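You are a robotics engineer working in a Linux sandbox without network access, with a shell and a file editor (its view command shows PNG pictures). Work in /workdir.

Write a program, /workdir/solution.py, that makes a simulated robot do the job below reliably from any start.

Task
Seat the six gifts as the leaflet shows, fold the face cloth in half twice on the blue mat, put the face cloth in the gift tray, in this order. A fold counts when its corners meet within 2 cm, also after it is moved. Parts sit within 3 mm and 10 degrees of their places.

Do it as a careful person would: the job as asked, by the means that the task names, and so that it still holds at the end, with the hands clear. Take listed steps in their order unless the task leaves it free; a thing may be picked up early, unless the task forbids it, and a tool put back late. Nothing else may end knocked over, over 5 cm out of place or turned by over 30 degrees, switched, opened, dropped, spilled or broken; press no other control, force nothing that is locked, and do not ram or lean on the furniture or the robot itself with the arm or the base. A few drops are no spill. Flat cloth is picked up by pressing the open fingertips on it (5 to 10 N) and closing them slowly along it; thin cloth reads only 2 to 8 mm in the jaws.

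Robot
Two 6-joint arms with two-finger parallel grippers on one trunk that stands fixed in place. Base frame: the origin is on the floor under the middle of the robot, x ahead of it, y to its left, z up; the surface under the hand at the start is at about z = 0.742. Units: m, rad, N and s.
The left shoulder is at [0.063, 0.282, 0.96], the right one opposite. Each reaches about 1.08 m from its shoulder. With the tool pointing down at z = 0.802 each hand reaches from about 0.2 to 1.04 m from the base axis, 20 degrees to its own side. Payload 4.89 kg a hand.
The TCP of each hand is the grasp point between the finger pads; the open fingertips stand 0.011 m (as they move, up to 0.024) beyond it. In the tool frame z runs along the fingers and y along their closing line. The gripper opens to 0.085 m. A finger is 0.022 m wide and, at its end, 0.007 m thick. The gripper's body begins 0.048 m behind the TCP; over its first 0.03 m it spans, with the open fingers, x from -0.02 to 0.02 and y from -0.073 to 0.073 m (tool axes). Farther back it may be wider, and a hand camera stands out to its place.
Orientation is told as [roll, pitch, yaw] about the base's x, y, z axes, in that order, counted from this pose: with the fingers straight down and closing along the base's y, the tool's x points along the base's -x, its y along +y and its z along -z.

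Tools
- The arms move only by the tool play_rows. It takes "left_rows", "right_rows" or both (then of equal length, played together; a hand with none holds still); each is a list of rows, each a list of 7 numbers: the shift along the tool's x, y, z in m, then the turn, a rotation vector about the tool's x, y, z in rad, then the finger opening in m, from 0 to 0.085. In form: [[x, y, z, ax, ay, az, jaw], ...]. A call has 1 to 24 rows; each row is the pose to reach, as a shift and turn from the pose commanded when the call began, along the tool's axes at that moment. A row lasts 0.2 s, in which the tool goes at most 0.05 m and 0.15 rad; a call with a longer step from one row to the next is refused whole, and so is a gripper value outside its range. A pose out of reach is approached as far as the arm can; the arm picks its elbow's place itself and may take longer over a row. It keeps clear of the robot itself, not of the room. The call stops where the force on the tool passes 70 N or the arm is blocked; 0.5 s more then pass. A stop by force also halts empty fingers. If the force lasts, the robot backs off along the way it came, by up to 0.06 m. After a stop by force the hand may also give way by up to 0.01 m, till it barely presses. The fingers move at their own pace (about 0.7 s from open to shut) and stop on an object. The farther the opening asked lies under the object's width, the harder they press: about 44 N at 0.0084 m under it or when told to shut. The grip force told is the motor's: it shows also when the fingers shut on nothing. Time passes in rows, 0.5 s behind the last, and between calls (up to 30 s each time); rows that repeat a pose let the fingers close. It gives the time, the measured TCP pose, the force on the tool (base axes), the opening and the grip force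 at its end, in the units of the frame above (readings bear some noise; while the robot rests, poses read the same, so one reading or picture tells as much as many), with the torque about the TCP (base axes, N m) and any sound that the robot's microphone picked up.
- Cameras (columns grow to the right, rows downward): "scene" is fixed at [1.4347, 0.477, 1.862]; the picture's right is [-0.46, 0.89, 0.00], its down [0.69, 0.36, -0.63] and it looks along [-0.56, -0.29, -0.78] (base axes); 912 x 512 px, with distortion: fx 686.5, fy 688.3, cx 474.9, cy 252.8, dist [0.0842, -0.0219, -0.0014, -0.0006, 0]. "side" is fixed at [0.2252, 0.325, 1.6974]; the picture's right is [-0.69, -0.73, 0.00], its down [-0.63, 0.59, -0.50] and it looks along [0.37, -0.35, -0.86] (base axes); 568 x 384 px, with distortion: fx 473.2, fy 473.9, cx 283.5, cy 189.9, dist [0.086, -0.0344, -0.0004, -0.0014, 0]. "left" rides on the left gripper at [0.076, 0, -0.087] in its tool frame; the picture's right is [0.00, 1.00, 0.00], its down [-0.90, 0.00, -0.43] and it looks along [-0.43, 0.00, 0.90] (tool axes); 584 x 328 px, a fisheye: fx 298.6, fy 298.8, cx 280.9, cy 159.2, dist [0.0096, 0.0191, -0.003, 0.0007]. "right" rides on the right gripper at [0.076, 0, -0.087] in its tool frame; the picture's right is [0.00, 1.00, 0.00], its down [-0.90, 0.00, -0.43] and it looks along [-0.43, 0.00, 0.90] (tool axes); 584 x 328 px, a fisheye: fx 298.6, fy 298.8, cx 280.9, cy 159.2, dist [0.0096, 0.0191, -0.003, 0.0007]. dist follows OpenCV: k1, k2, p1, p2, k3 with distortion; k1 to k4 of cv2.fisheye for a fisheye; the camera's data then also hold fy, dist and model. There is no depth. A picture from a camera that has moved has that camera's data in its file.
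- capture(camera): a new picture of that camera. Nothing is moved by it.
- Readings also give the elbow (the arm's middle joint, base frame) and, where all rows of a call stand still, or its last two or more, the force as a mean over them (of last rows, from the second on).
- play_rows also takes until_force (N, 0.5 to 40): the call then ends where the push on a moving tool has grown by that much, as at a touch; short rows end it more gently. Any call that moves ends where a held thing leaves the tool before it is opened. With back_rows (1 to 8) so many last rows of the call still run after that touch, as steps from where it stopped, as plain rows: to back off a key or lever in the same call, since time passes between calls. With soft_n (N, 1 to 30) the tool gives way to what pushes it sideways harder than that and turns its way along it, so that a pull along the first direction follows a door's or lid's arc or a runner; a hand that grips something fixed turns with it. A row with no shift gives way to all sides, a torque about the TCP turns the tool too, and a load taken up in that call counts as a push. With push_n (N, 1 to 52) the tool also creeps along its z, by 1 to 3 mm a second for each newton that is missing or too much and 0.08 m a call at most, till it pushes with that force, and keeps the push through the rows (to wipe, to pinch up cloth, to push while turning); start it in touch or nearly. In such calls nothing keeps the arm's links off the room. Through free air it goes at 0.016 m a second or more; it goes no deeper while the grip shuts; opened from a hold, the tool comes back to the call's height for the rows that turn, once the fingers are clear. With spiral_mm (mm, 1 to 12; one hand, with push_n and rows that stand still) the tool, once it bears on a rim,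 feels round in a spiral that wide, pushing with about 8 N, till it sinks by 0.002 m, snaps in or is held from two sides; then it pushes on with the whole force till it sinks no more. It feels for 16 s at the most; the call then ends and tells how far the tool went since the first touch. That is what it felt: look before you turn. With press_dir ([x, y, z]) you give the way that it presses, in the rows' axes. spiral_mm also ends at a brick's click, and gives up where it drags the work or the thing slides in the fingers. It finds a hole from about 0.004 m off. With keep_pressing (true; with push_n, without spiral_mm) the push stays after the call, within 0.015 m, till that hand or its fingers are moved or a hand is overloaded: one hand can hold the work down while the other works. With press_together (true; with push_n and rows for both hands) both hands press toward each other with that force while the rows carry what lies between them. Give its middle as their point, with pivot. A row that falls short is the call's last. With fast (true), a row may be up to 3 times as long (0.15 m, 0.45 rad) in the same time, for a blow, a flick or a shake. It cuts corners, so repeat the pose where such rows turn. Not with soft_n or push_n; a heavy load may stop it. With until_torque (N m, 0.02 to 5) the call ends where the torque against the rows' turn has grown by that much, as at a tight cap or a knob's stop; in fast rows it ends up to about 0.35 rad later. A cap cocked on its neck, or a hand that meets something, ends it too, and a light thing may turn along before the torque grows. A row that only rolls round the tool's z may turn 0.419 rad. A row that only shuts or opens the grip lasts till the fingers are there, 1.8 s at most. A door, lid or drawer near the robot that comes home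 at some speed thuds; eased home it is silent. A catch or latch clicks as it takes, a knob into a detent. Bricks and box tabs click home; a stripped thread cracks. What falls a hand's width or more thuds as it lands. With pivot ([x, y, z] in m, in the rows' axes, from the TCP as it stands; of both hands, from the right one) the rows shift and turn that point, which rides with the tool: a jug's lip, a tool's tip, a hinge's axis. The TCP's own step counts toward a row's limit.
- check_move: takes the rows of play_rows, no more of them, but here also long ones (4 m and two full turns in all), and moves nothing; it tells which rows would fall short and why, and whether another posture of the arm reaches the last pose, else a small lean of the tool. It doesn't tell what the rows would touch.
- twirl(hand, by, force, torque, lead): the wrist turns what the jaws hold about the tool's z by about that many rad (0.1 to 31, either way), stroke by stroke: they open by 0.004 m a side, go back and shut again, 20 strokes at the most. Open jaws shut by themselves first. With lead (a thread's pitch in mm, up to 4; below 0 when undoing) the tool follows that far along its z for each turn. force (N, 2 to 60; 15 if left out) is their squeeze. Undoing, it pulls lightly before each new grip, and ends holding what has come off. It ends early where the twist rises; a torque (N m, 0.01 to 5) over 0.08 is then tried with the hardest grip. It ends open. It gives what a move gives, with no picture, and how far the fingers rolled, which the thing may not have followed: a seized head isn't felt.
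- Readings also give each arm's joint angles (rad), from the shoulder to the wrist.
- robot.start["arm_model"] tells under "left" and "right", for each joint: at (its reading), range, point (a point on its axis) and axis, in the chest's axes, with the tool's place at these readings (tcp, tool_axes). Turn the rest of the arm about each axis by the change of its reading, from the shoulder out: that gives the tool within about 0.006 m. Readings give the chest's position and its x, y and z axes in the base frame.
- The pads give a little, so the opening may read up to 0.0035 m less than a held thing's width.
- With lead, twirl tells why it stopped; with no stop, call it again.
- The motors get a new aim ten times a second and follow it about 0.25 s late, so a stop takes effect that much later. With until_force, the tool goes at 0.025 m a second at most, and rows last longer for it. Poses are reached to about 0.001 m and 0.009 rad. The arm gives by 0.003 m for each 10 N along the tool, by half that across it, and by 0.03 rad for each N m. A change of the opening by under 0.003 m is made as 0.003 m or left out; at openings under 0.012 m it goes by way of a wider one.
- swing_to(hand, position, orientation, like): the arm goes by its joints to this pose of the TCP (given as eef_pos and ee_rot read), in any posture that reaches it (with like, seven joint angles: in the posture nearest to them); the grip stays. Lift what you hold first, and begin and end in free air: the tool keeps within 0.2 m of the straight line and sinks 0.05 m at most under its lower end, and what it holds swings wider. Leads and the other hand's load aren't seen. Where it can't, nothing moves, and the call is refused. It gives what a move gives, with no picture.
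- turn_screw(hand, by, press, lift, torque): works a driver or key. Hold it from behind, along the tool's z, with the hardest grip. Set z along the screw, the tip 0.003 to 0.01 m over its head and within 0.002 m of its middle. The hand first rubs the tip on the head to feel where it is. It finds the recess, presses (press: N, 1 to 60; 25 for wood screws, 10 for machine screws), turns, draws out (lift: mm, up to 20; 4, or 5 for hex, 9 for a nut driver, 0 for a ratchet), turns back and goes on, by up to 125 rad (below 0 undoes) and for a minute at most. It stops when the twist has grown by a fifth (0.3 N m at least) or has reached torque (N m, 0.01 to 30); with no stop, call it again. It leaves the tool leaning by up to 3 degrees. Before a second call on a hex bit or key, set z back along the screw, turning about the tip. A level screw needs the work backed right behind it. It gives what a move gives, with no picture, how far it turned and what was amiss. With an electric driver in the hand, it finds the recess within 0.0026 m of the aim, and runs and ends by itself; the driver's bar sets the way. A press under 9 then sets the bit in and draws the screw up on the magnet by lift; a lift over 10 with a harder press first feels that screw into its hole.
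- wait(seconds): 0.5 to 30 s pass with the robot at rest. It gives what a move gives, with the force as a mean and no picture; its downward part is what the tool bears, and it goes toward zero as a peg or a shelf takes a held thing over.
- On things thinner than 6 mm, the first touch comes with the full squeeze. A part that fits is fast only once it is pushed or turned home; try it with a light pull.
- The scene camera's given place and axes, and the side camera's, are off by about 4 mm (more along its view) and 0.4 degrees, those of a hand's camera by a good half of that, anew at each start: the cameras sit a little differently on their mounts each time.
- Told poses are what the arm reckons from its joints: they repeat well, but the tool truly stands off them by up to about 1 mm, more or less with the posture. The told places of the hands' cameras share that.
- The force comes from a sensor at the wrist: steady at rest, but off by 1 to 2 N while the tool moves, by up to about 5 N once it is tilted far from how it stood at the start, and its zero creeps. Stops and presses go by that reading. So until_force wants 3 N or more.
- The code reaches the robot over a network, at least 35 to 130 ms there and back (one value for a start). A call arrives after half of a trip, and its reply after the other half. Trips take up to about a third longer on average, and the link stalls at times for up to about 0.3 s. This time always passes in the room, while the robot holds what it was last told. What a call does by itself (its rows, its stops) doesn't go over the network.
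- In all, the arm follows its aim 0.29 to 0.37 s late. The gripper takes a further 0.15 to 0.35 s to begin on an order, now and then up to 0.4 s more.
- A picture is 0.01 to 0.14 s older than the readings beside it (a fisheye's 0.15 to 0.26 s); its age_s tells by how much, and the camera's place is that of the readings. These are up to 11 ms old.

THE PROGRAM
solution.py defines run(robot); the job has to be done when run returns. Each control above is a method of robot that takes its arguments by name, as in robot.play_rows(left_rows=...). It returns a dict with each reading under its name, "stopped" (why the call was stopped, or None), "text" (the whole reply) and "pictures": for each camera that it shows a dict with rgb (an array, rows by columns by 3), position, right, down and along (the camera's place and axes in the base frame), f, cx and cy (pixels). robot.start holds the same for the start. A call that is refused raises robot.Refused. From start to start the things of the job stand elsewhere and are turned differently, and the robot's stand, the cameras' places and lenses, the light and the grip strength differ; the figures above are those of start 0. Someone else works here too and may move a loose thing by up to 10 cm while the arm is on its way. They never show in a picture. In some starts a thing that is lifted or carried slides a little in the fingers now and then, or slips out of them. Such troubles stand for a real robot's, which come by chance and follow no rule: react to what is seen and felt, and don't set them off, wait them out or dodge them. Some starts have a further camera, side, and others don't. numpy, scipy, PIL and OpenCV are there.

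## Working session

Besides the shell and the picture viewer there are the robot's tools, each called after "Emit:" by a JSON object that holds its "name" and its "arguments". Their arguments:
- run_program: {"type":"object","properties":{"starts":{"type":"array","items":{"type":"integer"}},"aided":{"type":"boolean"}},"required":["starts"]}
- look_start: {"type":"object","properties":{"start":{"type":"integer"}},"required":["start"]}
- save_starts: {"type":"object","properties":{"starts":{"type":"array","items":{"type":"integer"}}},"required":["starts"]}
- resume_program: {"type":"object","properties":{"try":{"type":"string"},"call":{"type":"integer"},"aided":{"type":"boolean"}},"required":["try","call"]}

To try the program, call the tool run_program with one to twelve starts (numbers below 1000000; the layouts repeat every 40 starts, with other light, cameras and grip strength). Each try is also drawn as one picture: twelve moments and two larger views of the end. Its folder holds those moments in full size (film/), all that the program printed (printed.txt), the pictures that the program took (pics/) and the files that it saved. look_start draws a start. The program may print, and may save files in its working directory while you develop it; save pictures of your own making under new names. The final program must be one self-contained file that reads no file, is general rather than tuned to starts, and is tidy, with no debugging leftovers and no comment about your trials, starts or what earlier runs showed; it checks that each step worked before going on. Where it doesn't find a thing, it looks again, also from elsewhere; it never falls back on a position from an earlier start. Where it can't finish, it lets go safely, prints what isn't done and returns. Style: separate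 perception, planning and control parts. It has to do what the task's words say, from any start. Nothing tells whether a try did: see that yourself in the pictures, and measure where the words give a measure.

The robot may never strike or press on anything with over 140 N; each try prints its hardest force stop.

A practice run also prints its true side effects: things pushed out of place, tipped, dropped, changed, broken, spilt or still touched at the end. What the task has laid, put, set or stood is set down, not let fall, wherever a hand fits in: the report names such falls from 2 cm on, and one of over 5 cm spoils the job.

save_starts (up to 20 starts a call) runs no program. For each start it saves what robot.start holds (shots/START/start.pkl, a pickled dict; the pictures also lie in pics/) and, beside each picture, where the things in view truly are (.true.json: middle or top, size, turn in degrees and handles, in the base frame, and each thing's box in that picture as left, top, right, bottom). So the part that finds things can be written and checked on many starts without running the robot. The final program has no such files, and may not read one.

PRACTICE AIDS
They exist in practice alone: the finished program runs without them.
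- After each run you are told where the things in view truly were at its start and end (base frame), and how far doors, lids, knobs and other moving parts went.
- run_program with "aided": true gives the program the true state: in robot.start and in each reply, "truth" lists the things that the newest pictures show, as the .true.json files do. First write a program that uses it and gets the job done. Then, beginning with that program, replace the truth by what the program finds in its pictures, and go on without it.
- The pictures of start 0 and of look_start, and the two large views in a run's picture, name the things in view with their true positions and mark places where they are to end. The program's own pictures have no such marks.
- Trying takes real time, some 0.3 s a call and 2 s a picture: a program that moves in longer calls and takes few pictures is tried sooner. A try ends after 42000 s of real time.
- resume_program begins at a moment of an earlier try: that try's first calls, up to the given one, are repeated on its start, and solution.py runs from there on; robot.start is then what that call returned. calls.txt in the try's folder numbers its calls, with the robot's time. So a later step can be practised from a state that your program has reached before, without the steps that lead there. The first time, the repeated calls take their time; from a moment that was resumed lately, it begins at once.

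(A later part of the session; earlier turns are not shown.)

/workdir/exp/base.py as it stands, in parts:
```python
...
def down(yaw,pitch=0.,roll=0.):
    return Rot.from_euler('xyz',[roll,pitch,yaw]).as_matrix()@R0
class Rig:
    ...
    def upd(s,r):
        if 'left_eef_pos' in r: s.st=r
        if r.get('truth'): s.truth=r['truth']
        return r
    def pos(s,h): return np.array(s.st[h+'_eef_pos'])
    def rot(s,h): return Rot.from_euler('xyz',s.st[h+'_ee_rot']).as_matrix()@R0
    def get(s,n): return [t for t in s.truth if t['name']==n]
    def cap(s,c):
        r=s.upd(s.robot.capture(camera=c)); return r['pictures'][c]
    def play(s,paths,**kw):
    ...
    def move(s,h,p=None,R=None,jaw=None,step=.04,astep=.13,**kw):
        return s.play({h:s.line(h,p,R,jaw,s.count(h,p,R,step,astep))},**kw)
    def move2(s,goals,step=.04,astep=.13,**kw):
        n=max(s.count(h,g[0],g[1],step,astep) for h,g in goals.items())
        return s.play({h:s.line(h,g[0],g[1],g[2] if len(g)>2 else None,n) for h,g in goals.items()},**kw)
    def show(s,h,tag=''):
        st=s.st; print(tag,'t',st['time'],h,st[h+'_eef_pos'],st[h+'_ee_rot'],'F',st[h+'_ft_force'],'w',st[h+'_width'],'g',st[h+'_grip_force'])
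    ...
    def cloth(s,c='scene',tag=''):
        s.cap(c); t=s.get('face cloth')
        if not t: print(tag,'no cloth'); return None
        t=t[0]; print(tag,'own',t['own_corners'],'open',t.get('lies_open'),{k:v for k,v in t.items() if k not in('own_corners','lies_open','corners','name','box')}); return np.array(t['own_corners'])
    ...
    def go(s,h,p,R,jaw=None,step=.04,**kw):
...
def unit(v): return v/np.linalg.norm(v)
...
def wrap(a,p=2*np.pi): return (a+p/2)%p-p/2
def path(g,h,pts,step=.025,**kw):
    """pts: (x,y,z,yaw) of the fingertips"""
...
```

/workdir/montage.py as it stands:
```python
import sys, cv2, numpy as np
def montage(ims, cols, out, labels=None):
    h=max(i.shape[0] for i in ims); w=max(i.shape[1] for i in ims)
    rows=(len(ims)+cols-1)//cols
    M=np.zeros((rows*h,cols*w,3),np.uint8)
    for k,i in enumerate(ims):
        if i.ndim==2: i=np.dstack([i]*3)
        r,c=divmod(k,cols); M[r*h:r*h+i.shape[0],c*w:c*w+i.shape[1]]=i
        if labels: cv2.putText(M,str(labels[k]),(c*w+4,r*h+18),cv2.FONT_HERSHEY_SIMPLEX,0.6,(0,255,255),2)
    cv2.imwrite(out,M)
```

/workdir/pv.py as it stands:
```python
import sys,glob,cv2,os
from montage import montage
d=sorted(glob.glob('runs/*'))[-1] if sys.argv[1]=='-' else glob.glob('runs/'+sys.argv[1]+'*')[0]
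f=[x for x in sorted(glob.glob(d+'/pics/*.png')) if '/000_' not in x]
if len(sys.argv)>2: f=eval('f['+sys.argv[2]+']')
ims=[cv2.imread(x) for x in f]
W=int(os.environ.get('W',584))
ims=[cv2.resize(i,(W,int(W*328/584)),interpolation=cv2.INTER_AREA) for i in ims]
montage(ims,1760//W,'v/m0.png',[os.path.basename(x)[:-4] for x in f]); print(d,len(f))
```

View /workdir/v/m0.png

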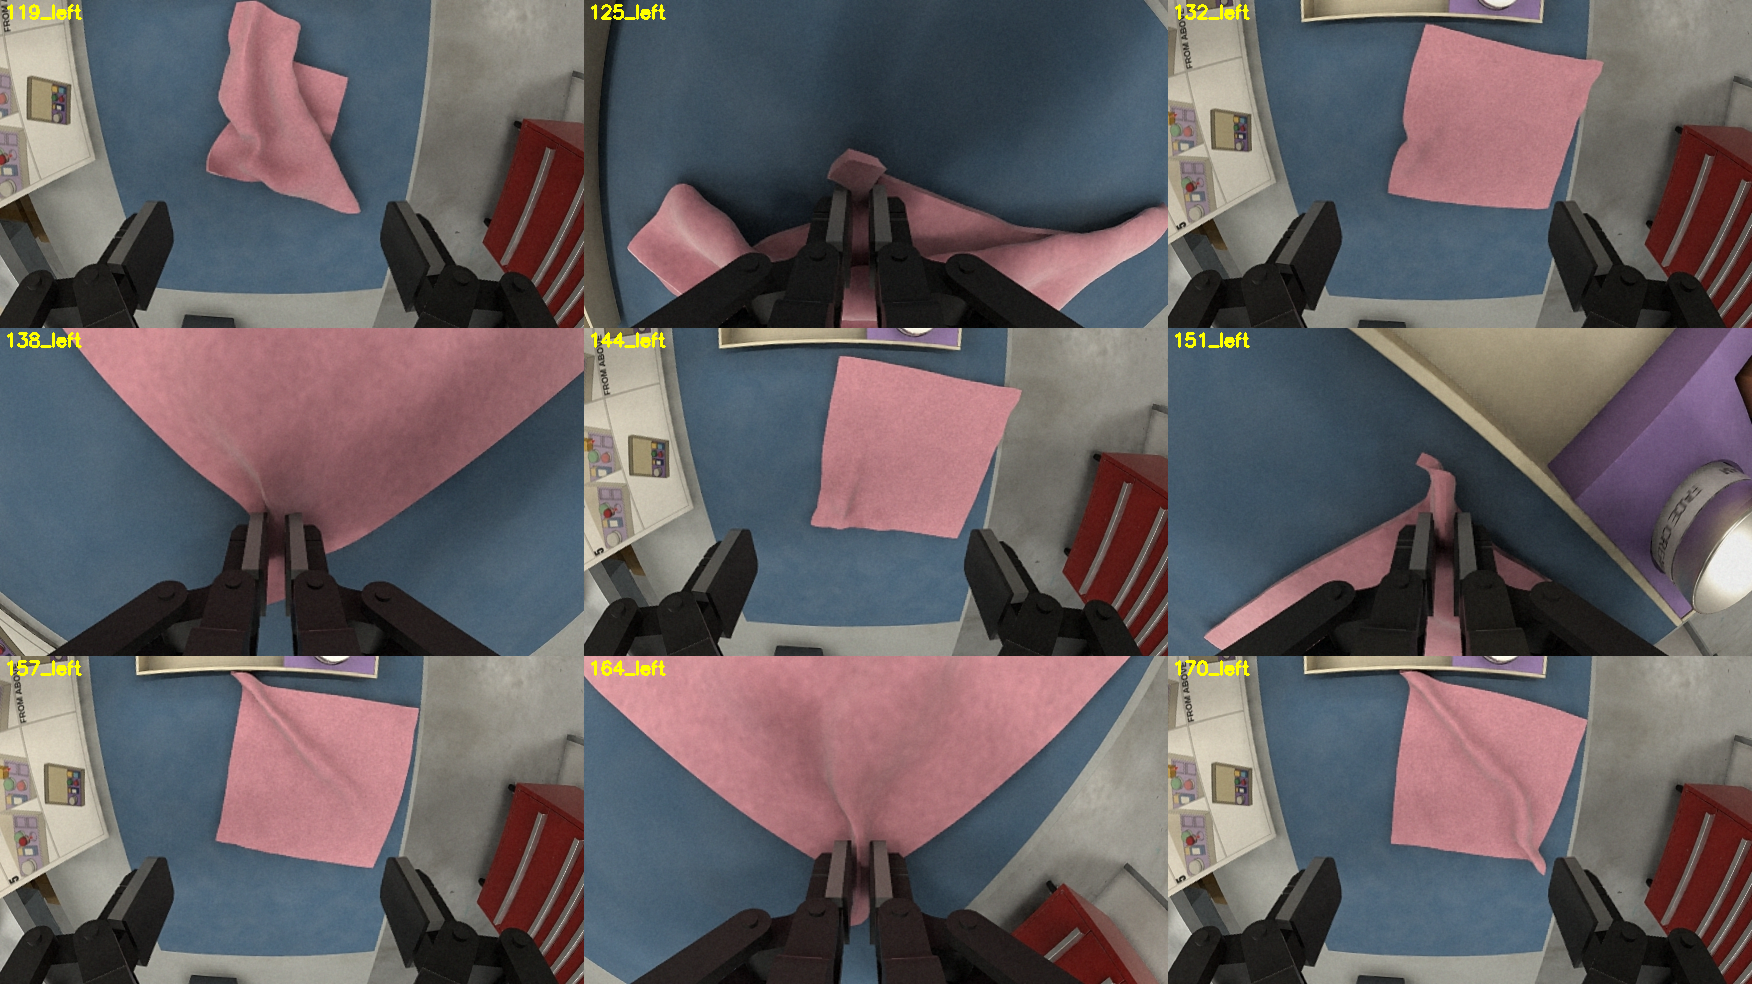

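```bash
cd /workdir
sed -n 114,118p runs/009_start23/calls.txt
cat >> exp/base.py <<'E'
def view(g,h='left',at=(.56,-.03,1.05)):
    g.move(h,g.pos(h)+[0,0,.06]); g.go(h,at,down(0),.085); pic=g.cap(h); t=g.get('face cloth')[0]; c=np.array(t['own_corners']); print(c.tolist(),t['lies_open'],t['top_z'],'t',g.st['time']); return pic,c
def wipe(g,h,a,b,yaw,F=4,w=0.):
    R=down(yaw); g.go(h,[*a,.83],R,w); g.move(h,[*a,.785],R,w); g.move(h,[*a,.75],R,w,step=.002,until_force=3); g.show(h,'touch')
    d=R.T@np.array([*(np.array(b)-a),0]); n=int(np.ceil(np.linalg.norm(d)/.008))
    g.upd(g.robot.play_rows(**{h+'_rows':[[*map(float,d*k/n),0,0,0,w] for k in [0,0]+list(range(1,n+1))]},push_n=F)); g.show(h,'wiped')
E
cat > exp/e7.py <<'E'
def run(robot):
    g=Rig(robot); t0=time.time(); h='left'
    c=np.array(g.get('face cloth')[0]['own_corners'])
    d=unit(c[3,:2]-c[1,:2]); a=c[1,:2]+d*.018
    wipe(g,h,a,a-d*.09,0); pic,c=view(g)
    d=unit(c[2,:2]-c[0,:2]); a=c[0,:2]+d*.018
    wipe(g,h,a,a-d*.02,0,2); pic,c=view(g)
    print('real',time.time()-t0, g.st['time'])
E
cat exp/base.py exp/e7.py > solution.py
```

```text
114 169.8 s play_rows
115 172.0 s play_rows
116 172.1 s capture
117 173.9 s play_rows
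118 174.9 s play_rows
```

Emit:
{"name": "resume_program", "arguments": {"try": "009_start23", "call": 116, "aided": true}}

```text
start 23: the program ran to its end; ended at 196 s after 14 calls; force stops 0; side effects: none; picture: runs/010_start23/film.png
truly, at the start (base frame, m): gift tray middle [0.363, -0.057, 0.759], turned 178.0 degrees; face cream jar middle [0.619, -0.235, 0.76], turned 145.0 degrees; serum bottle middle [0.65, 0.059, 0.754], turned 150.0 degrees; eye cream pot middle [0.517, -0.075, 0.756], turned -99.0 degrees; lip balm pot middle [0.558, 0.084, 0.756], turned 130.0 degrees; guest soap middle [0.544, -0.159, 0.754], turned 21.0 degrees; guest soap middle [0.458, 0.138, 0.754], turned 76.0 degrees; face cloth middle [0.831, -0.016, 0.768], its own corners [[0.903, 0.014, 0.745], [0.793, -0.038, 0.747], [0.721, -0.065, 0.745], [0.887, -0.053, 0.774]], 25% lying open; blue mat top [0.615, -0.066, 0.742], turned -179.0 degrees; gift tray top [0.361, -0.11, 0.746], turned 178.0 degrees; gift leaflet middle [0.497, -0.417, 0.873], turned -179.0 degrees; boxed perfume middle [0.778, -0.653, 0.925], turned 98.0 degrees
truly, at the end (base frame, m): gift tray middle [0.363, -0.057, 0.759], turned 178.0 degrees; face cream jar middle [0.436, 0.027, 0.784], turned 158.0 degrees; serum bottle middle [0.382, 0.031, 0.778], turned 178.0 degrees; eye cream pot middle [0.335, 0.007, 0.78], turned -100.0 degrees; lip balm pot middle [0.336, 0.059, 0.78], turned 131.0 degrees; guest soap middle [0.288, 0.009, 0.778], turned -2.0 degrees; guest soap middle [0.29, 0.059, 0.778], turned -2.0 degrees; face cloth middle [0.634, 0.021, 0.745], its own corners [[0.771, 0.127, 0.745], [0.746, -0.129, 0.748], [0.5, -0.075, 0.745], [0.525,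 0.169, 0.75]], 95% lying open; blue mat top [0.615, -0.066, 0.742], turned -179.0 degrees; gift tray top [0.361, -0.11, 0.746], turned 178.0 degrees; gift leaflet middle [0.497, -0.417, 0.873], turned -179.0 degrees
truly, parts that move: mailer right inner wall turns from 90 (shut) to 0 (open) degrees: 0 at the start, 0 to 0 on the way, 0 at the end
touch t 177.9 left [0.7167, -0.0975, 0.7703] [-0.002, 0.002, 0.0] F [0.9, -1.2, 1.7] w 0.0 g 19.7
wiped t 181.4 left [0.7686, -0.1707, 0.766] [0.0, 0.0, 0.0] F [-2.6, 3.6, 6.9] w 0.0 g 20.0
[[0.762, 0.121, 0.745], [0.745, -0.132, 0.749], [0.5, -0.075, 0.745], [0.525, 0.169, 0.75]] 0.93 0.752 t 185.1
touch t 191.3 left [0.7477, 0.1103, 0.7704] [-0.004, -0.004, 0.0] F [-0.2, 0.1, 2.1] w 0.0 g 19.6
wiped t 192.9 left [0.7632, 0.1218, 0.7699] [-0.005, -0.002, 0.0] F [-1.1, -2.0, 1.8] w 0.0 g 19.5
[[0.771, 0.127, 0.745], [0.746, -0.129, 0.748], [0.5, -0.075, 0.745], [0.525, 0.169, 0.75]] 0.95 0.751 t 196.4
real 33.910630226135254 196.4
```

```bash
cd /workdir; python3 pv.py - ; tail -1 $(ls -d runs/*|tail -1)/calls.txt
```

```text
runs/010_start23 3
130 196.5 s capture
```

View /workdir/v/m0.png

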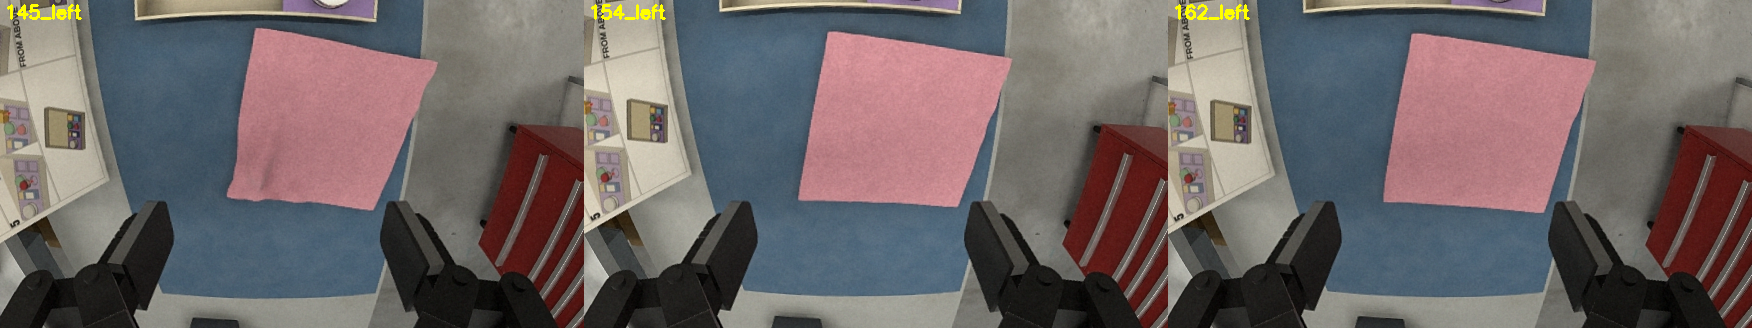

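```bash
cd /workdir
cat >> exp/base.py <<'E'
def ext(w): return .024-.057+np.sqrt(.057**2-(w/2-.0063)**2)
def v3(a,z=0.): return np.array([a[0],a[1],z])
def pinch2(g,h,xy,R,w,shift=(0,0),F=7,n=6,z0=.755):
    P=lambda z: v3(xy,z)-R[:,2]*ext(w)
    g.go(h,P(.82),R,w); g.move(h,P(z0),R,w); g.move(h,P(.73),R,w,step=.002,until_force=3); g.show(h,'touch')
    d=R.T@v3(shift)
    rows=[[*map(float,d*k/n),0,0,0,w*(1-k/n)] for k in [0,0]+list(range(1,n+1))+[n]]
    g.upd(g.robot.play_rows(**{h+'_rows':rows},push_n=F,press_dir=[float(x) for x in R.T@[0,0,-1]])); g.jaw[h]=0; g.show(h,'pinched')
def lean(R,d,a): return Rot.from_rotvec(np.cross([0,0,1],v3(d))*a).as_matrix()@R
def arc(g,h,a,b,R,d,l0,l1,H,zend,n=10,step=.02):
    pts=[]
    for t in np.linspace(0,1,n+1)[1:]:
        s=(1-np.cos(np.pi*t))/2*.5+t*.5; Q=lean(R,d,l0+(l1-l0)*t)
        pts.append((v3(a+(b-a)*s,.746+(zend-.746)*t+H*np.sin(np.pi*t))-.024*Q[:,2],Q))
    path(g,h,pts[:n//2],step); g.cloth(); path(g,h,pts[n//2:],step); g.show(h,'over'); g.cloth()
E
cat > exp/e8.py <<'E'
def run(robot):
    g=Rig(robot); t0=time.time(); h='left'
    c=np.array(g.get('face cloth')[0]['own_corners'])[:,:2]
    g.go('right',[.45,-.2,.9],down(.6,-.6))
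    a=(c[3]+c[0])/2; b=(c[1]+c[2])/2; d=unit(b-a); yd=np.arctan2(d[1],d[0])
    if V=='A':
        R=down(wrap(yd+np.pi/2,np.pi)); w=.04
        pinch2(g,h,a+d*(.006+w/2),R,w,d*w/2*.8); g.cap(h)
        arc(g,h,g.pos(h)[:2],b-d*.035,R,d,0,.5,.07,.762)
    else:
        R=down(wrap(yd,np.pi)); w=.04
        pinch2(g,h,a+d*.013,lean(R,d,-.45),w); g.cap(h)
        arc(g,h,a+d*.013,b-d*.013,R,d,-.45,.9,.085,.765)
    g.cap('right'); g.move(h,jaw=.05); g.cap('right'); view(g)
    print('real',time.time()-t0, g.st['time'])
E
(cat exp/base.py exp/e8.py; echo "V='A'") > solution.py
```

```text
(no output)
```

Emit:
{"name": "resume_program", "arguments": {"try": "010_start23", "call": 130, "aided": true}}

```text
start 23: the program ran to its end; ended at 216 s after 16 calls; force stops 0; side effects: none; picture: runs/011_start23/film.png
truly, at the start (base frame, m): gift tray middle [0.363, -0.057, 0.759], turned 178.0 degrees; face cream jar middle [0.619, -0.235, 0.76], turned 145.0 degrees; serum bottle middle [0.65, 0.059, 0.754], turned 150.0 degrees; eye cream pot middle [0.517, -0.075, 0.756], turned -99.0 degrees; lip balm pot middle [0.558, 0.084, 0.756], turned 130.0 degrees; guest soap middle [0.544, -0.159, 0.754], turned 21.0 degrees; guest soap middle [0.458, 0.138, 0.754], turned 76.0 degrees; face cloth middle [0.831, -0.016, 0.768], its own corners [[0.903, 0.014, 0.745], [0.793, -0.038, 0.747], [0.721, -0.065, 0.745], [0.887, -0.053, 0.774]], 25% lying open; blue mat top [0.615, -0.066, 0.742], turned -179.0 degrees; gift tray top [0.361, -0.11, 0.746], turned 178.0 degrees; gift leaflet middle [0.497, -0.417, 0.873], turned -179.0 degrees; boxed perfume middle [0.778, -0.653, 0.925], turned 98.0 degrees
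truly, at the end (base frame, m): gift tray middle [0.363, -0.057, 0.759], turned 178.0 degrees; face cream jar middle [0.436, 0.027, 0.784], turned 158.0 degrees; serum bottle middle [0.382, 0.031, 0.778], turned 178.0 degrees; eye cream pot middle [0.335, 0.007, 0.78], turned -100.0 degrees; lip balm pot middle [0.336, 0.059, 0.78], turned 131.0 degrees; guest soap middle [0.288, 0.009, 0.778], turned -2.0 degrees; guest soap middle [0.29, 0.059, 0.778], turned -2.0 degrees; face cloth middle [0.631, -0.035, 0.751], its own corners [[0.714, -0.098, 0.755], [0.747, -0.129, 0.748], [0.5, -0.075, 0.745], [0.61, 0.027, 0.758]], 49% lying open; blue mat top [0.615, -0.066, 0.742], turned -179.0 degrees; gift tray top [0.361, -0.11, 0.746], turned 178.0 degrees; gift leaflet middle [0.497, -0.417, 0.873], turned -179.0 degrees
truly, parts that move: mailer right inner wall turns from 90 (shut) to 0 (open) degrees: 0 at the start, 0 to 0 on the way, 0 at the end
touch t 203.4 left [0.6452, 0.1225, 0.7688] [-0.002, 0.004, -0.098] F [0.1, -0.2, 1.4] w 0.0403 g 0.5
pinched t 205.9 left [0.6447, 0.108, 0.7693] [0.005, -0.004, -0.101] F [0.8, 6.7, 7.4] w 0.0077 g 2.6
 own [[0.688, 0.058, 0.76], [0.746, -0.129, 0.748], [0.5, -0.075, 0.745], [0.613, 0.072, 0.745]] open 0.63 {'centre': [0.633, -0.003, 0.762], 'top_z': 0.834}
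over t 211.3 left [0.6263, -0.0787, 0.7835] [0.494, -0.005, -0.1] F [-0.7, 1.5, 1.3] w 0.0045 g 24.1
 own [[0.714, -0.098, 0.755], [0.747, -0.129, 0.748], [0.5, -0.075, 0.745], [0.611, 0.026, 0.757]] open 0.49 {'centre': [0.63, -0.034, 0.752], 'top_z': 0.781}
[[0.714, -0.098, 0.755], [0.747, -0.129, 0.748], [0.5, -0.075, 0.745], [0.61, 0.027, 0.758]] 0.49 0.778 t 215.8
real 46.94868326187134 215.8
```

```bash
cd /workdir; python3 pv.py - 1:; cp v/m0.png v/m1.png; (cat exp/base.py exp/e8.py; echo "V='B'") > solution.py
```

```text
runs/011_start23 6
```

Emit:
{"name": "resume_program", "arguments": {"try": "010_start23", "call": 130, "aided": true}}

```text
start 23: the program ran to its end; ended at 223 s after 16 calls; force stops 0; side effects: none; picture: runs/012_start23/film.png
truly, at the start (base frame, m): gift tray middle [0.363, -0.057, 0.759], turned 178.0 degrees; face cream jar middle [0.619, -0.235, 0.76], turned 145.0 degrees; serum bottle middle [0.65, 0.059, 0.754], turned 150.0 degrees; eye cream pot middle [0.517, -0.075, 0.756], turned -99.0 degrees; lip balm pot middle [0.558, 0.084, 0.756], turned 130.0 degrees; guest soap middle [0.544, -0.159, 0.754], turned 21.0 degrees; guest soap middle [0.458, 0.138, 0.754], turned 76.0 degrees; face cloth middle [0.831, -0.016, 0.768], its own corners [[0.903, 0.014, 0.745], [0.793, -0.038, 0.747], [0.721, -0.065, 0.745], [0.887, -0.053, 0.774]], 25% lying open; blue mat top [0.615, -0.066, 0.742], turned -179.0 degrees; gift tray top [0.361, -0.11, 0.746], turned 178.0 degrees; gift leaflet middle [0.497, -0.417, 0.873], turned -179.0 degrees; boxed perfume middle [0.778, -0.653, 0.925], turned 98.0 degrees
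truly, at the end (base frame, m): gift tray middle [0.363, -0.057, 0.759], turned 178.0 degrees; face cream jar middle [0.436, 0.027, 0.784], turned 158.0 degrees; serum bottle middle [0.382, 0.031, 0.778], turned 178.0 degrees; eye cream pot middle [0.335, 0.007, 0.78], turned -100.0 degrees; lip balm pot middle [0.336, 0.059, 0.78], turned 131.0 degrees; guest soap middle [0.288, 0.009, 0.778], turned -2.0 degrees; guest soap middle [0.29, 0.059, 0.778], turned -2.0 degrees; face cloth middle [0.633, -0.038, 0.753], its own corners [[0.667, 0.014, 0.761], [0.747, -0.129, 0.748], [0.5, -0.075, 0.745], [0.642, 0.027, 0.753]], 47% lying open; blue mat top [0.615, -0.066, 0.742], turned -179.0 degrees; gift tray top [0.361, -0.11, 0.746], turned 178.0 degrees; gift leaflet middle [0.497, -0.417, 0.873], turned -179.0 degrees
touch t 204.2 left [0.6483, 0.1452, 0.7695] [-0.002, 0.45, 1.472] F [0.7, -0.8, 2.0] w 0.0406 g 0.6
pinched t 211.7 left [0.6483, 0.1454, 0.7698] [0.002, 0.447, 1.471] F [-0.7, 2.5, 7.0] w 0.0064 g 3.4
 own [[0.672, 0.083, 0.745], [0.747, -0.129, 0.748], [0.5, -0.075, 0.745], [0.626, 0.102, 0.75]] open 0.67 {'centre': [0.634, -0.003, 0.761], 'top_z': 0.849}
over t 217.1 left [0.6231, -0.1087, 0.7816] [-0.007, -0.9, 1.476] F [-1.4, 0.2, 4.3] w 0.0035 g 25.0
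 own [[0.666, 0.014, 0.761], [0.747, -0.129, 0.748], [0.5, -0.075, 0.745], [0.643, 0.025, 0.754]] open 0.47 {'centre': [0.633, -0.038, 0.752], 'top_z': 0.78}
[[0.667, 0.014, 0.761], [0.747, -0.129, 0.748], [0.5, -0.075, 0.745], [0.642, 0.027, 0.753]] 0.47 0.785 t 223.3
real 62.3746440410614 223.3
```

```bash
cd /workdir; python3 pv.py - 1:; python3 -c "
import cv2,numpy as np
cv2.imwrite('v/m0.png',np.vstack([cv2.imread('v/m1.png'),cv2.imread('v/m0.png')]))"; tail -1 $(ls -d runs/*|tail -1)/calls.txt
```

```text
runs/012_start23 6
146 223.4 s capture
```

View /workdir/v/m0.png

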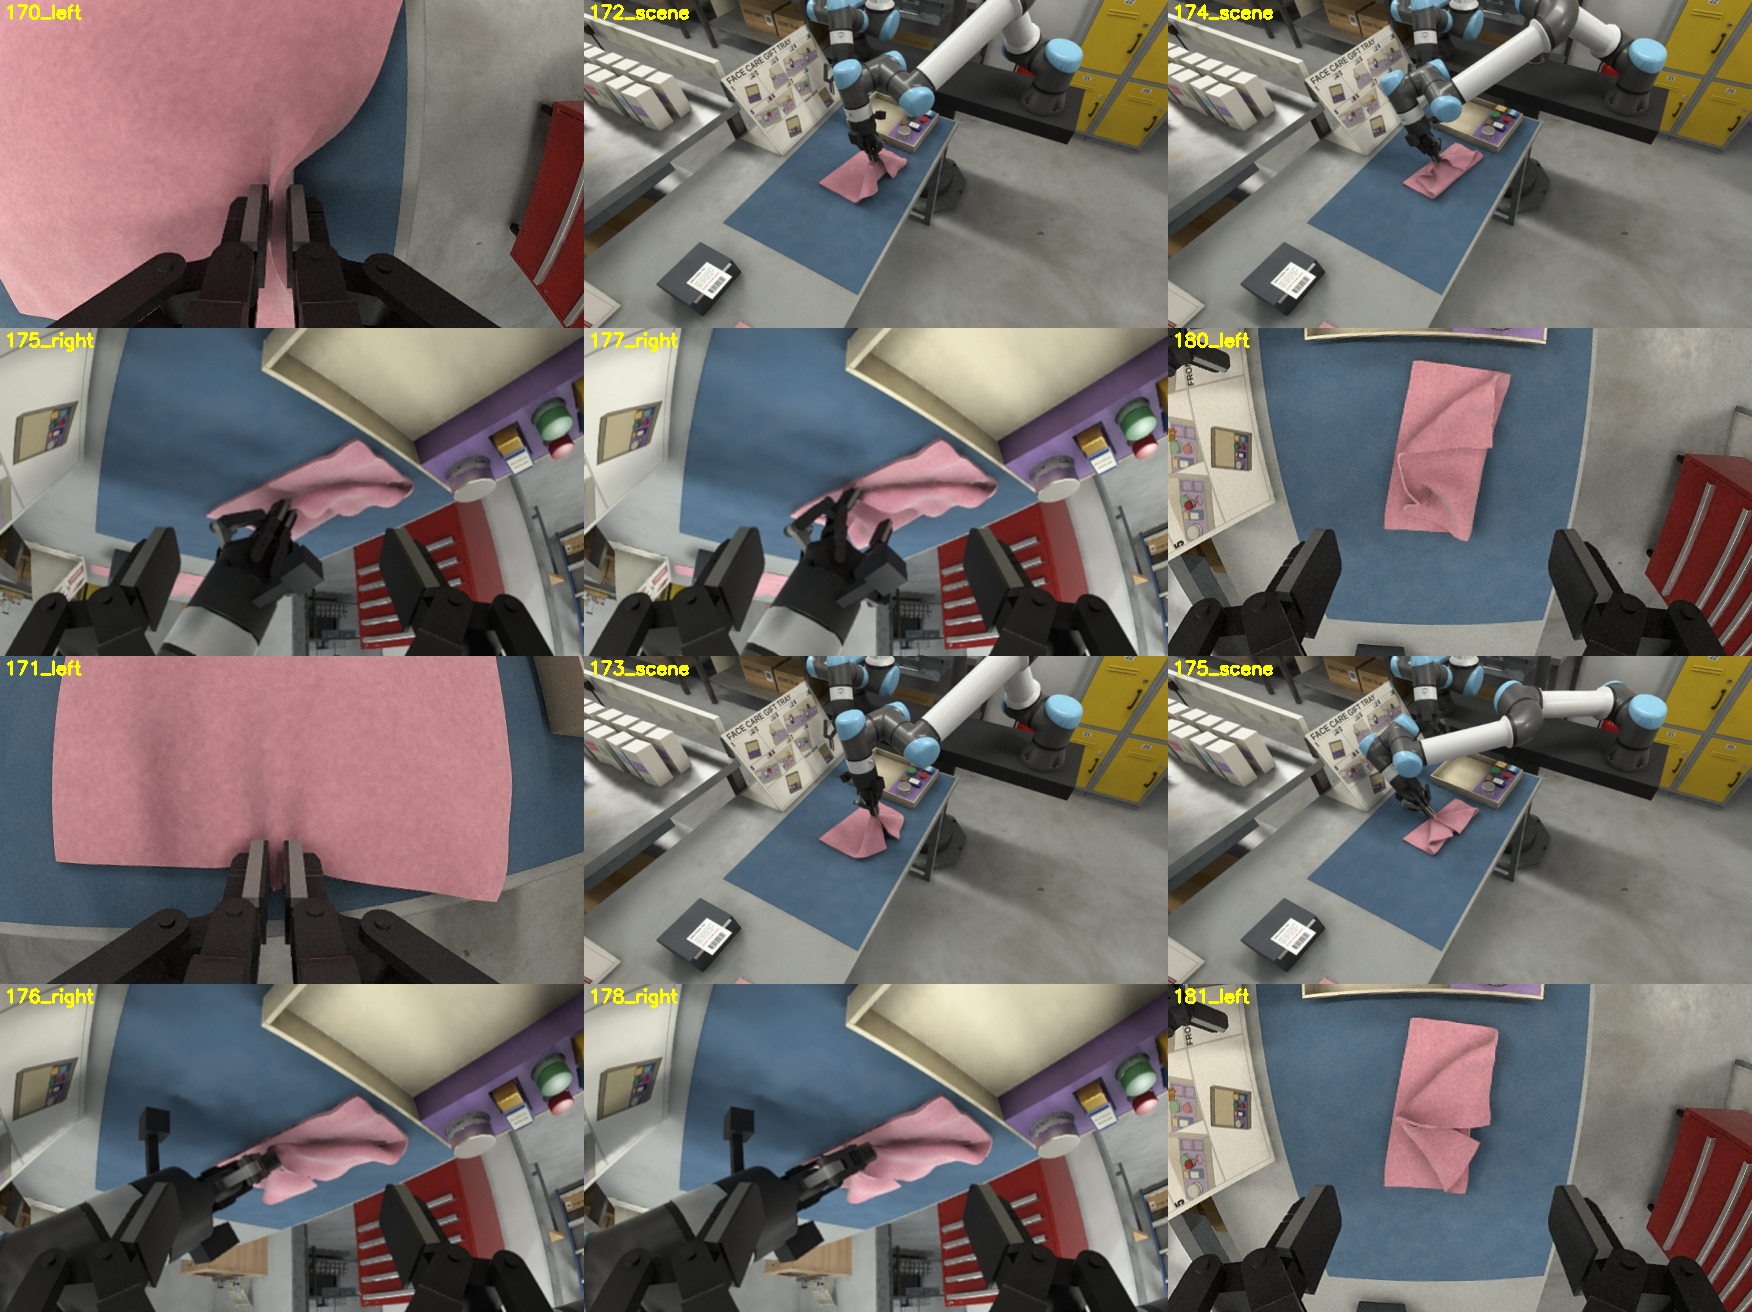

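```bash
cd /workdir
cat >> exp/base.py <<'E'
def pinchN(g,G,w,F=7,n=6,z=.749):
    """G: hand -> (xy,R,shift)"""
    P=lambda h,z: v3(G[h][0],z)-G[h][1][:,2]*ext(w)
    for h in G: g.go(h,P(h,.83),G[h][1],w)
    g.move2({h:(P(h,z+.011*abs(G[h][1][2,0])),G[h][1]) for h in G},step=.015)
    for h in G: g.show(h,'touch')
    a={}
    for h in G:
        d=G[h][1].T@v3(G[h][2]); a[h+'_rows']=[[*map(float,d*k/n),0,0,0,w*(1-k/n)] for k in [0,0,0,0]+list(range(1,n+1))+[n]]; g.jaw[h]=0
    g.upd(g.robot.play_rows(**a,push_n=F))
    for h in G: g.show(h,'pinched')
def arcN(g,G,d,l1,H,zend,n=16):
    """G: hand -> end xy"""
    paths={}
    for h,b in G.items():
        R=g.rot(h); a=g.pos(h)+.024*R[:,2]; paths[h]=[]
        for t in np.linspace(0,1,n+1)[1:]:
            s=(1-np.cos(np.pi*t))/2*.5+t*.5; Q=lean(R,d,l1*t)
            paths[h].append((v3(a[:2]+(b-a[:2])*s,a[2]+(zend-a[2])*t+H*np.sin(np.pi*t))-.024*Q[:,2],Q,0.))
    g.play({h:p[:n//2] for h,p in paths.items()}); g.cloth(); g.play({h:p[n//2:] for h,p in paths.items()})
    for h in G: g.show(h,'over')
    g.cloth()
E
cat > exp/e9.py <<'E'
def run(robot):
    g=Rig(robot); t0=time.time(); h='left'
    c=np.array(g.get('face cloth')[0]['own_corners'])[:,:2]
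    w=.04; e=unit(c[3]-c[2]); G={}; E={}
    for h,a,b,s in (('left',c[3],c[0],1),('right',c[2],c[1],-1)):
        d=unit(b-a); yd=np.arctan2(d[1],d[0])
        G[h]=(a-s*e*.013+d*(.005+w/2),down(yd-s*np.pi/2),d*w*.4); E[h]=b-s*e*.013-d*.04
    pinchN(g,G,w); g.cloth('right')
    arcN(g,E,d,0,.065,.760)
    g.move2({h:(g.pos(h)+v3(d)*.012,None,.035) for h in G},step=.003); g.cloth('right'); g.cap('left')
    g.move2({h:(g.pos(h)+v3(d)*.06,None) for h in G},step=.01); g.cloth('right'); g.cap('left')
    g.move('right',g.pos('right')+[0,0,.06]); g.go('right',[.45,-.2,.9],down(.6,-.6))
    view(g)
    print('real',time.time()-t0, g.st['time'])
E
cat exp/base.py exp/e9.py > solution.py
```

```text
(no output)
```

Emit:
{"name": "resume_program", "arguments": {"try": "010_start23", "call": 130, "aided": true}}

```text
start 23: the program ran to its end; ended at 224 s after 20 calls; force stops 0; side effects: none; picture: runs/013_start23/film.png
truly, at the start (base frame, m): gift tray middle [0.363, -0.057, 0.759], turned 178.0 degrees; face cream jar middle [0.619, -0.235, 0.76], turned 145.0 degrees; serum bottle middle [0.65, 0.059, 0.754], turned 150.0 degrees; eye cream pot middle [0.517, -0.075, 0.756], turned -99.0 degrees; lip balm pot middle [0.558, 0.084, 0.756], turned 130.0 degrees; guest soap middle [0.544, -0.159, 0.754], turned 21.0 degrees; guest soap middle [0.458, 0.138, 0.754], turned 76.0 degrees; face cloth middle [0.831, -0.016, 0.768], its own corners [[0.903, 0.014, 0.745], [0.793, -0.038, 0.747], [0.721, -0.065, 0.745], [0.887, -0.053, 0.774]], 25% lying open; blue mat top [0.615, -0.066, 0.742], turned -179.0 degrees; gift tray top [0.361, -0.11, 0.746], turned 178.0 degrees; gift leaflet middle [0.497, -0.417, 0.873], turned -179.0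 degrees; boxed perfume middle [0.778, -0.653, 0.925], turned 98.0 degrees
truly, at the end (base frame, m): gift tray middle [0.363, -0.057, 0.759], turned 178.0 degrees; face cream jar middle [0.436, 0.027, 0.784], turned 158.0 degrees; serum bottle middle [0.382, 0.031, 0.778], turned 178.0 degrees; eye cream pot middle [0.335, 0.007, 0.78], turned -100.0 degrees; lip balm pot middle [0.336, 0.059, 0.78], turned 131.0 degrees; guest soap middle [0.288, 0.009, 0.778], turned -2.0 degrees; guest soap middle [0.29, 0.059, 0.778], turned -2.0 degrees; face cloth middle [0.706, 0.008, 0.749], its own corners [[0.771, 0.127, 0.745], [0.745, -0.13, 0.745], [0.759, -0.125, 0.747], [0.79, 0.126, 0.745]], 52% lying open; blue mat top [0.615, -0.066, 0.742], turned -179.0 degrees; gift tray top [0.361, -0.11, 0.746], turned 178.0 degrees; gift leaflet middle [0.497, -0.417, 0.873], turned -179.0 degrees
truly, parts that move: mailer right inner wall turns from 90 (shut) to 0 (open) degrees: 0 at the start, 0 to 0 on the way, 0 at the end; mailer right wall top turns from 90 (shut) to 0 (open) degrees: 0 at the start, 0 to 0 on the way, 0 at the end
touch t 204.5 left [0.5485, 0.1519, 0.7718] [0.005, 0.002, -1.746] F [0.3, -0.3, 0.6] w 0.0403 g 0.1
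touch t 204.5 right [0.5257, -0.0679, 0.7715] [0.0, -0.002, 1.356] F [-0.3, -0.1, 0.6] w 0.0403 g 0.1
pinched t 207.4 left [0.565, 0.1491, 0.7696] [0.003, -0.004, -1.743] F [-1.0, -0.2, 5.8] w 0.0051 g 11.8
pinched t 207.4 right [0.5414, -0.0703, 0.7704] [-0.002, 0.0, 1.352] F [-3.4, 1.7, 8.6] w 0.0045 g 24.6
 own [[0.771, 0.127, 0.745], [0.745, -0.13, 0.747], [0.521, -0.08, 0.744], [0.551, 0.165, 0.745]] open 0.9 {'centre': [0.636, 0.021, 0.746], 'top_z': 0.759}
 own [[0.771, 0.127, 0.745], [0.745, -0.13, 0.748], [0.614, -0.102, 0.797], [0.642, 0.15, 0.798]] open 0.56 {'centre': [0.665, 0.015, 0.766], 'top_z': 0.826}
over t 212.0 left [0.7308, 0.1213, 0.7847] [0.003, -0.004, -1.743] F [1.4, -0.9, 2.1] w 0.0045 g 24.5
over t 212.0 right [0.7083, -0.1069, 0.7838] [0.0, 0.002, 1.351] F [-0.2, 0.2, 1.4] w 0.0038 g 24.7
 own [[0.771, 0.127, 0.745], [0.745, -0.13, 0.748], [0.689, -0.117, 0.754], [0.718, 0.137, 0.755]] open 0.46 {'centre': [0.698, 0.009, 0.751], 'top_z': 0.772}
 own [[0.771, 0.127, 0.745], [0.745, -0.13, 0.747], [0.692, -0.119, 0.756], [0.721, 0.136, 0.757]] open 0.46 {'centre': [0.7, 0.008, 0.75], 'top_z': 0.768}
 own [[0.771, 0.127, 0.745], [0.745, -0.13, 0.747], [0.747, -0.107, 0.782], [0.763, 0.115, 0.79]] open 0.5 {'centre': [0.706, 0.008, 0.75], 'top_z': 0.79}
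[[0.771, 0.127, 0.745], [0.745, -0.13, 0.745], [0.759, -0.125, 0.747], [0.79, 0.126, 0.745]] 0.52 0.761 t 223.6
real 63.122138261795044 223.6
```

```bash
cd /workdir; python3 pv.py - 1:; tail -1 $(ls -d runs/*|tail -1)/calls.txt
```

```text
runs/013_start23 8
150 223.6 s capture
```

View /workdir/v/m0.png

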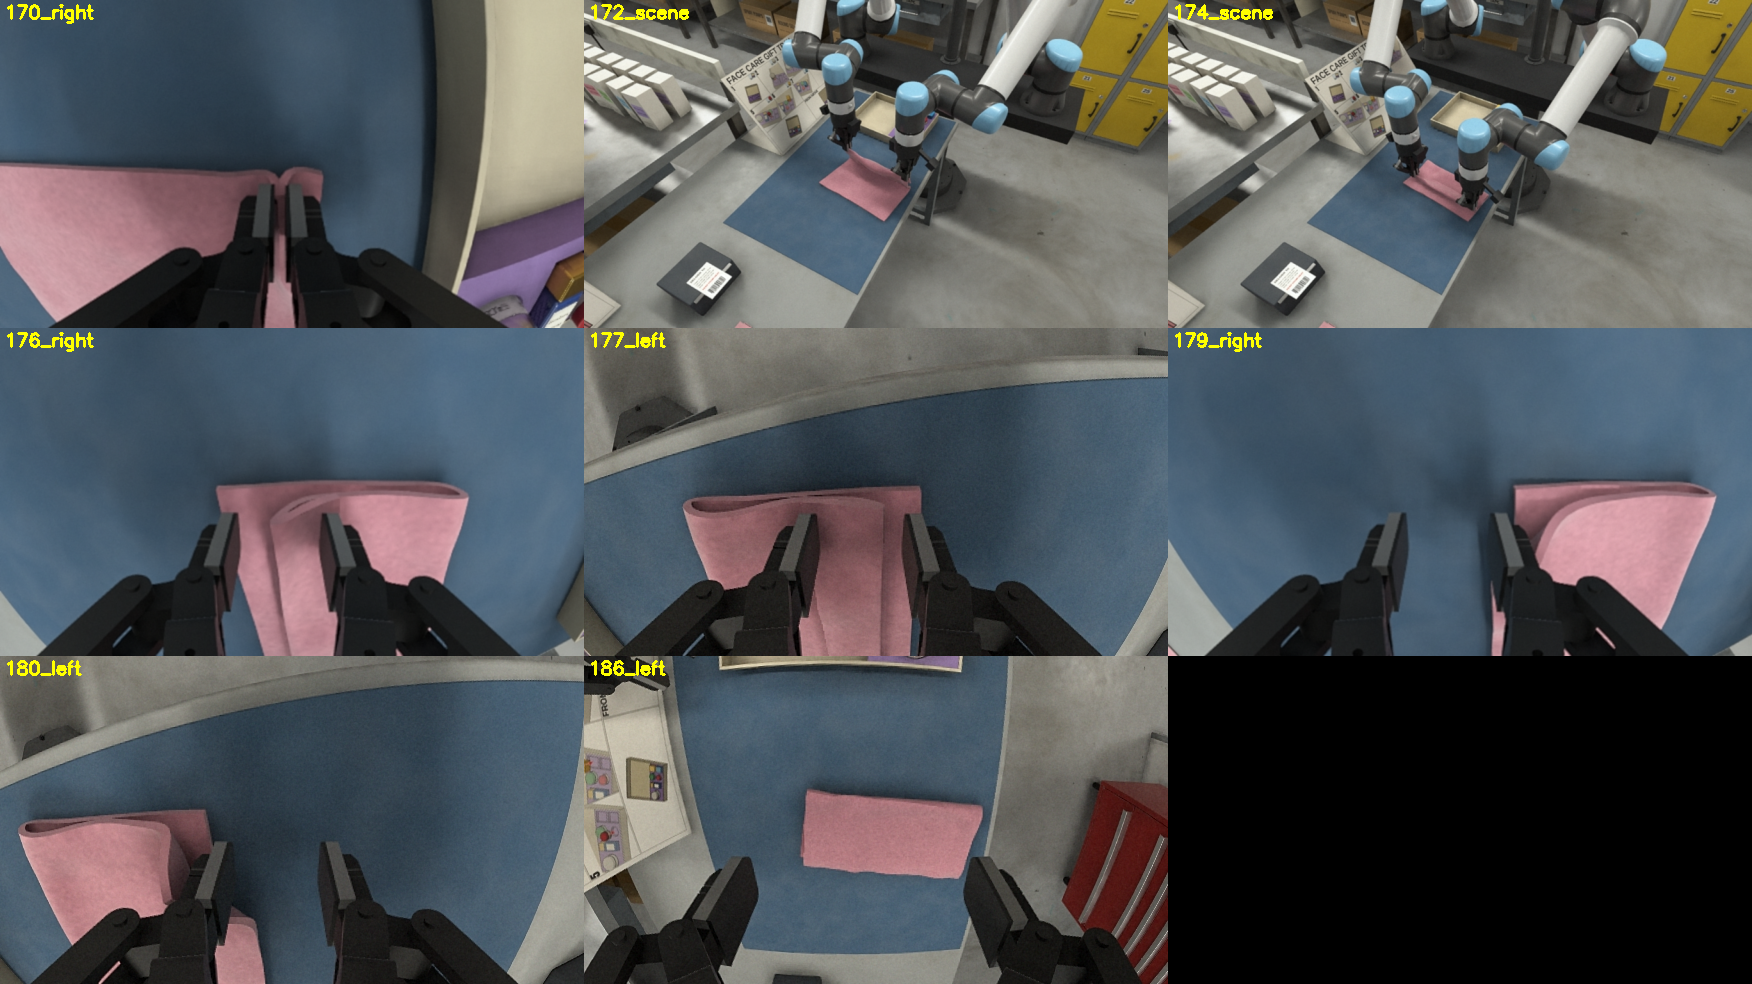

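```bash
cd /workdir
cat > exp/e10.py <<'E'
def run(robot):
    g=Rig(robot); t0=time.time(); h='left'
    c=np.array(g.get('face cloth')[0]['own_corners'])[:,:2]
    w=.045; a=(c[0]+c[3])/2; b=(c[1]+c[2])/2; d=unit(b-a); e=unit(np.array([-1,.17])); yd=np.arctan2(d[1],d[0])
    G={h:(a+e*.05+d*(.005+w/2),down(yd-np.pi/2+np.pi),d*w*.4)}; E={h:b+e*.05-d*.05}
    pinchN(g,G,w,z=.755); g.cloth('left')
    arcN(g,E,d,0,.065,.772)
    g.move2({h:(g.pos(h)+v3(d)*.012,None,.04) for h in G},step=.003); g.cloth('left')
    g.move2({h:(g.pos(h)+v3(d)*.08,None) for h in G},step=.01); g.cloth('left')
    view(g); g.cap('right'); g.cap('scene')
    print('real',time.time()-t0, g.st['time'])
E
cat exp/base.py exp/e10.py > solution.py
```

```text
(no output)
```

Emit:
{"name": "resume_program", "arguments": {"try": "013_start23", "call": 150, "aided": true}}

```text
start 23: the program ran to its end; ended at 242 s after 17 calls; force stops 0; side effects: none; picture: runs/014_start23/film.png
truly, at the start (base frame, m): gift tray middle [0.363, -0.057, 0.759], turned 178.0 degrees; face cream jar middle [0.619, -0.235, 0.76], turned 145.0 degrees; serum bottle middle [0.65, 0.059, 0.754], turned 150.0 degrees; eye cream pot middle [0.517, -0.075, 0.756], turned -99.0 degrees; lip balm pot middle [0.558, 0.084, 0.756], turned 130.0 degrees; guest soap middle [0.544, -0.159, 0.754], turned 21.0 degrees; guest soap middle [0.458, 0.138, 0.754], turned 76.0 degrees; face cloth middle [0.831, -0.016, 0.768], its own corners [[0.903, 0.014, 0.745], [0.793, -0.038, 0.747], [0.721, -0.065, 0.745], [0.887, -0.053, 0.774]], 25% lying open; blue mat top [0.615, -0.066, 0.742], turned -179.0 degrees; gift tray top [0.361, -0.11, 0.746], turned 178.0 degrees; gift leaflet middle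 [0.497, -0.417, 0.873], turned -179.0 degrees; boxed perfume middle [0.778, -0.653, 0.925], turned 98.0 degrees
truly, at the end (base frame, m): gift tray middle [0.363, -0.057, 0.759], turned 178.0 degrees; face cream jar middle [0.436, 0.027, 0.784], turned 158.0 degrees; serum bottle middle [0.382, 0.031, 0.778], turned 178.0 degrees; eye cream pot middle [0.335, 0.007, 0.78], turned -100.0 degrees; lip balm pot middle [0.336, 0.059, 0.78], turned 131.0 degrees; guest soap middle [0.288, 0.009, 0.778], turned -2.0 degrees; guest soap middle [0.29, 0.059, 0.778], turned -2.0 degrees; face cloth middle [0.71, -0.036, 0.754], its own corners [[0.803, 0.053, 0.745], [0.745, -0.13, 0.745], [0.759, -0.125, 0.748], [0.762, -0.071, 0.781]], 36% lying open; blue mat top [0.615, -0.066, 0.742], turned -179.0 degrees; gift tray top [0.361, -0.11, 0.746], turned 178.0 degrees; gift leaflet middle [0.497, -0.417, 0.873], turned -179.0 degrees
truly, parts that move: mailer right inner wall turns from 90 (shut) to 0 (open) degrees: 0 at the start, 0 to 0 on the way, 0 at the end; mailer right wall top turns from 90 (shut) to 0 (open) degrees: 0 at the start, 0 to 0 on the way, 0 at the end
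touch t 227.5 left [0.728, 0.1071, 0.777] [-0.003, -0.002, -0.117] F [0.0, -0.6, 0.5] w 0.0448 g 0.0
pinched t 230.4 left [0.7265, 0.0892, 0.7725] [0.0, -0.002, -0.11] F [0.2, 1.0, 7.7] w 0.0067 g 5.7
 own [[0.77, 0.125, 0.745], [0.745, -0.13, 0.745], [0.759, -0.125, 0.747], [0.781, 0.114, 0.755]] open 0.51 {'centre': [0.707, 0.006, 0.749], 'top_z': 0.766}
 own [[0.77, 0.127, 0.746], [0.745, -0.13, 0.745], [0.759, -0.125, 0.747], [0.772, 0.031, 0.809]] open 0.41 {'centre': [0.708, -0.01, 0.764], 'top_z': 0.837}
over t 235.0 left [0.7088, -0.0694, 0.7966] [-0.005, -0.004, -0.112] F [0.3, -0.2, 0.2] w 0.0064 g 4.1
 own [[0.802, 0.047, 0.745], [0.745, -0.13, 0.745], [0.759, -0.125, 0.747], [0.765, -0.048, 0.765]] open 0.35 {'centre': [0.71, -0.036, 0.755], 'top_z': 0.789}
 own [[0.803, 0.053, 0.745], [0.745, -0.13, 0.745], [0.759, -0.125, 0.748], [0.765, -0.064, 0.779]] open 0.36 {'centre': [0.71, -0.035, 0.754], 'top_z': 0.786}
 own [[0.803, 0.053, 0.745], [0.745, -0.13, 0.745], [0.759, -0.125, 0.748], [0.762, -0.071, 0.781]] open 0.36 {'centre': [0.71, -0.036, 0.754], 'top_z': 0.785}
[[0.803, 0.053, 0.745], [0.745, -0.13, 0.745], [0.759, -0.125, 0.748], [0.762, -0.071, 0.781]] 0.36 0.785 t 242.1
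real 38.38661575317383 242.1
```

```bash
cd /workdir; sed -i "s/^ims=\[cv2.imread(x) for x in f\]/from dev import loadpic,project\ndef rd(x):\n    im=cv2.imread(x)\n    if 'scene' in x and 'C' in os.environ:\n        u,v=project(loadpic(x),eval(os.environ['C'])).astype(int); im=im[max(v-80,0):v+80,max(u-142,0):u+142]\n    return im\nims=[rd(x) for x in f]/" pv.py; C=[.7,0,.78] python3 pv.py - 1:; tail -1 $(ls -d runs/*|tail -1)/calls.txt
```

```text
runs/014_start23 8
167 242.2 s capture
```

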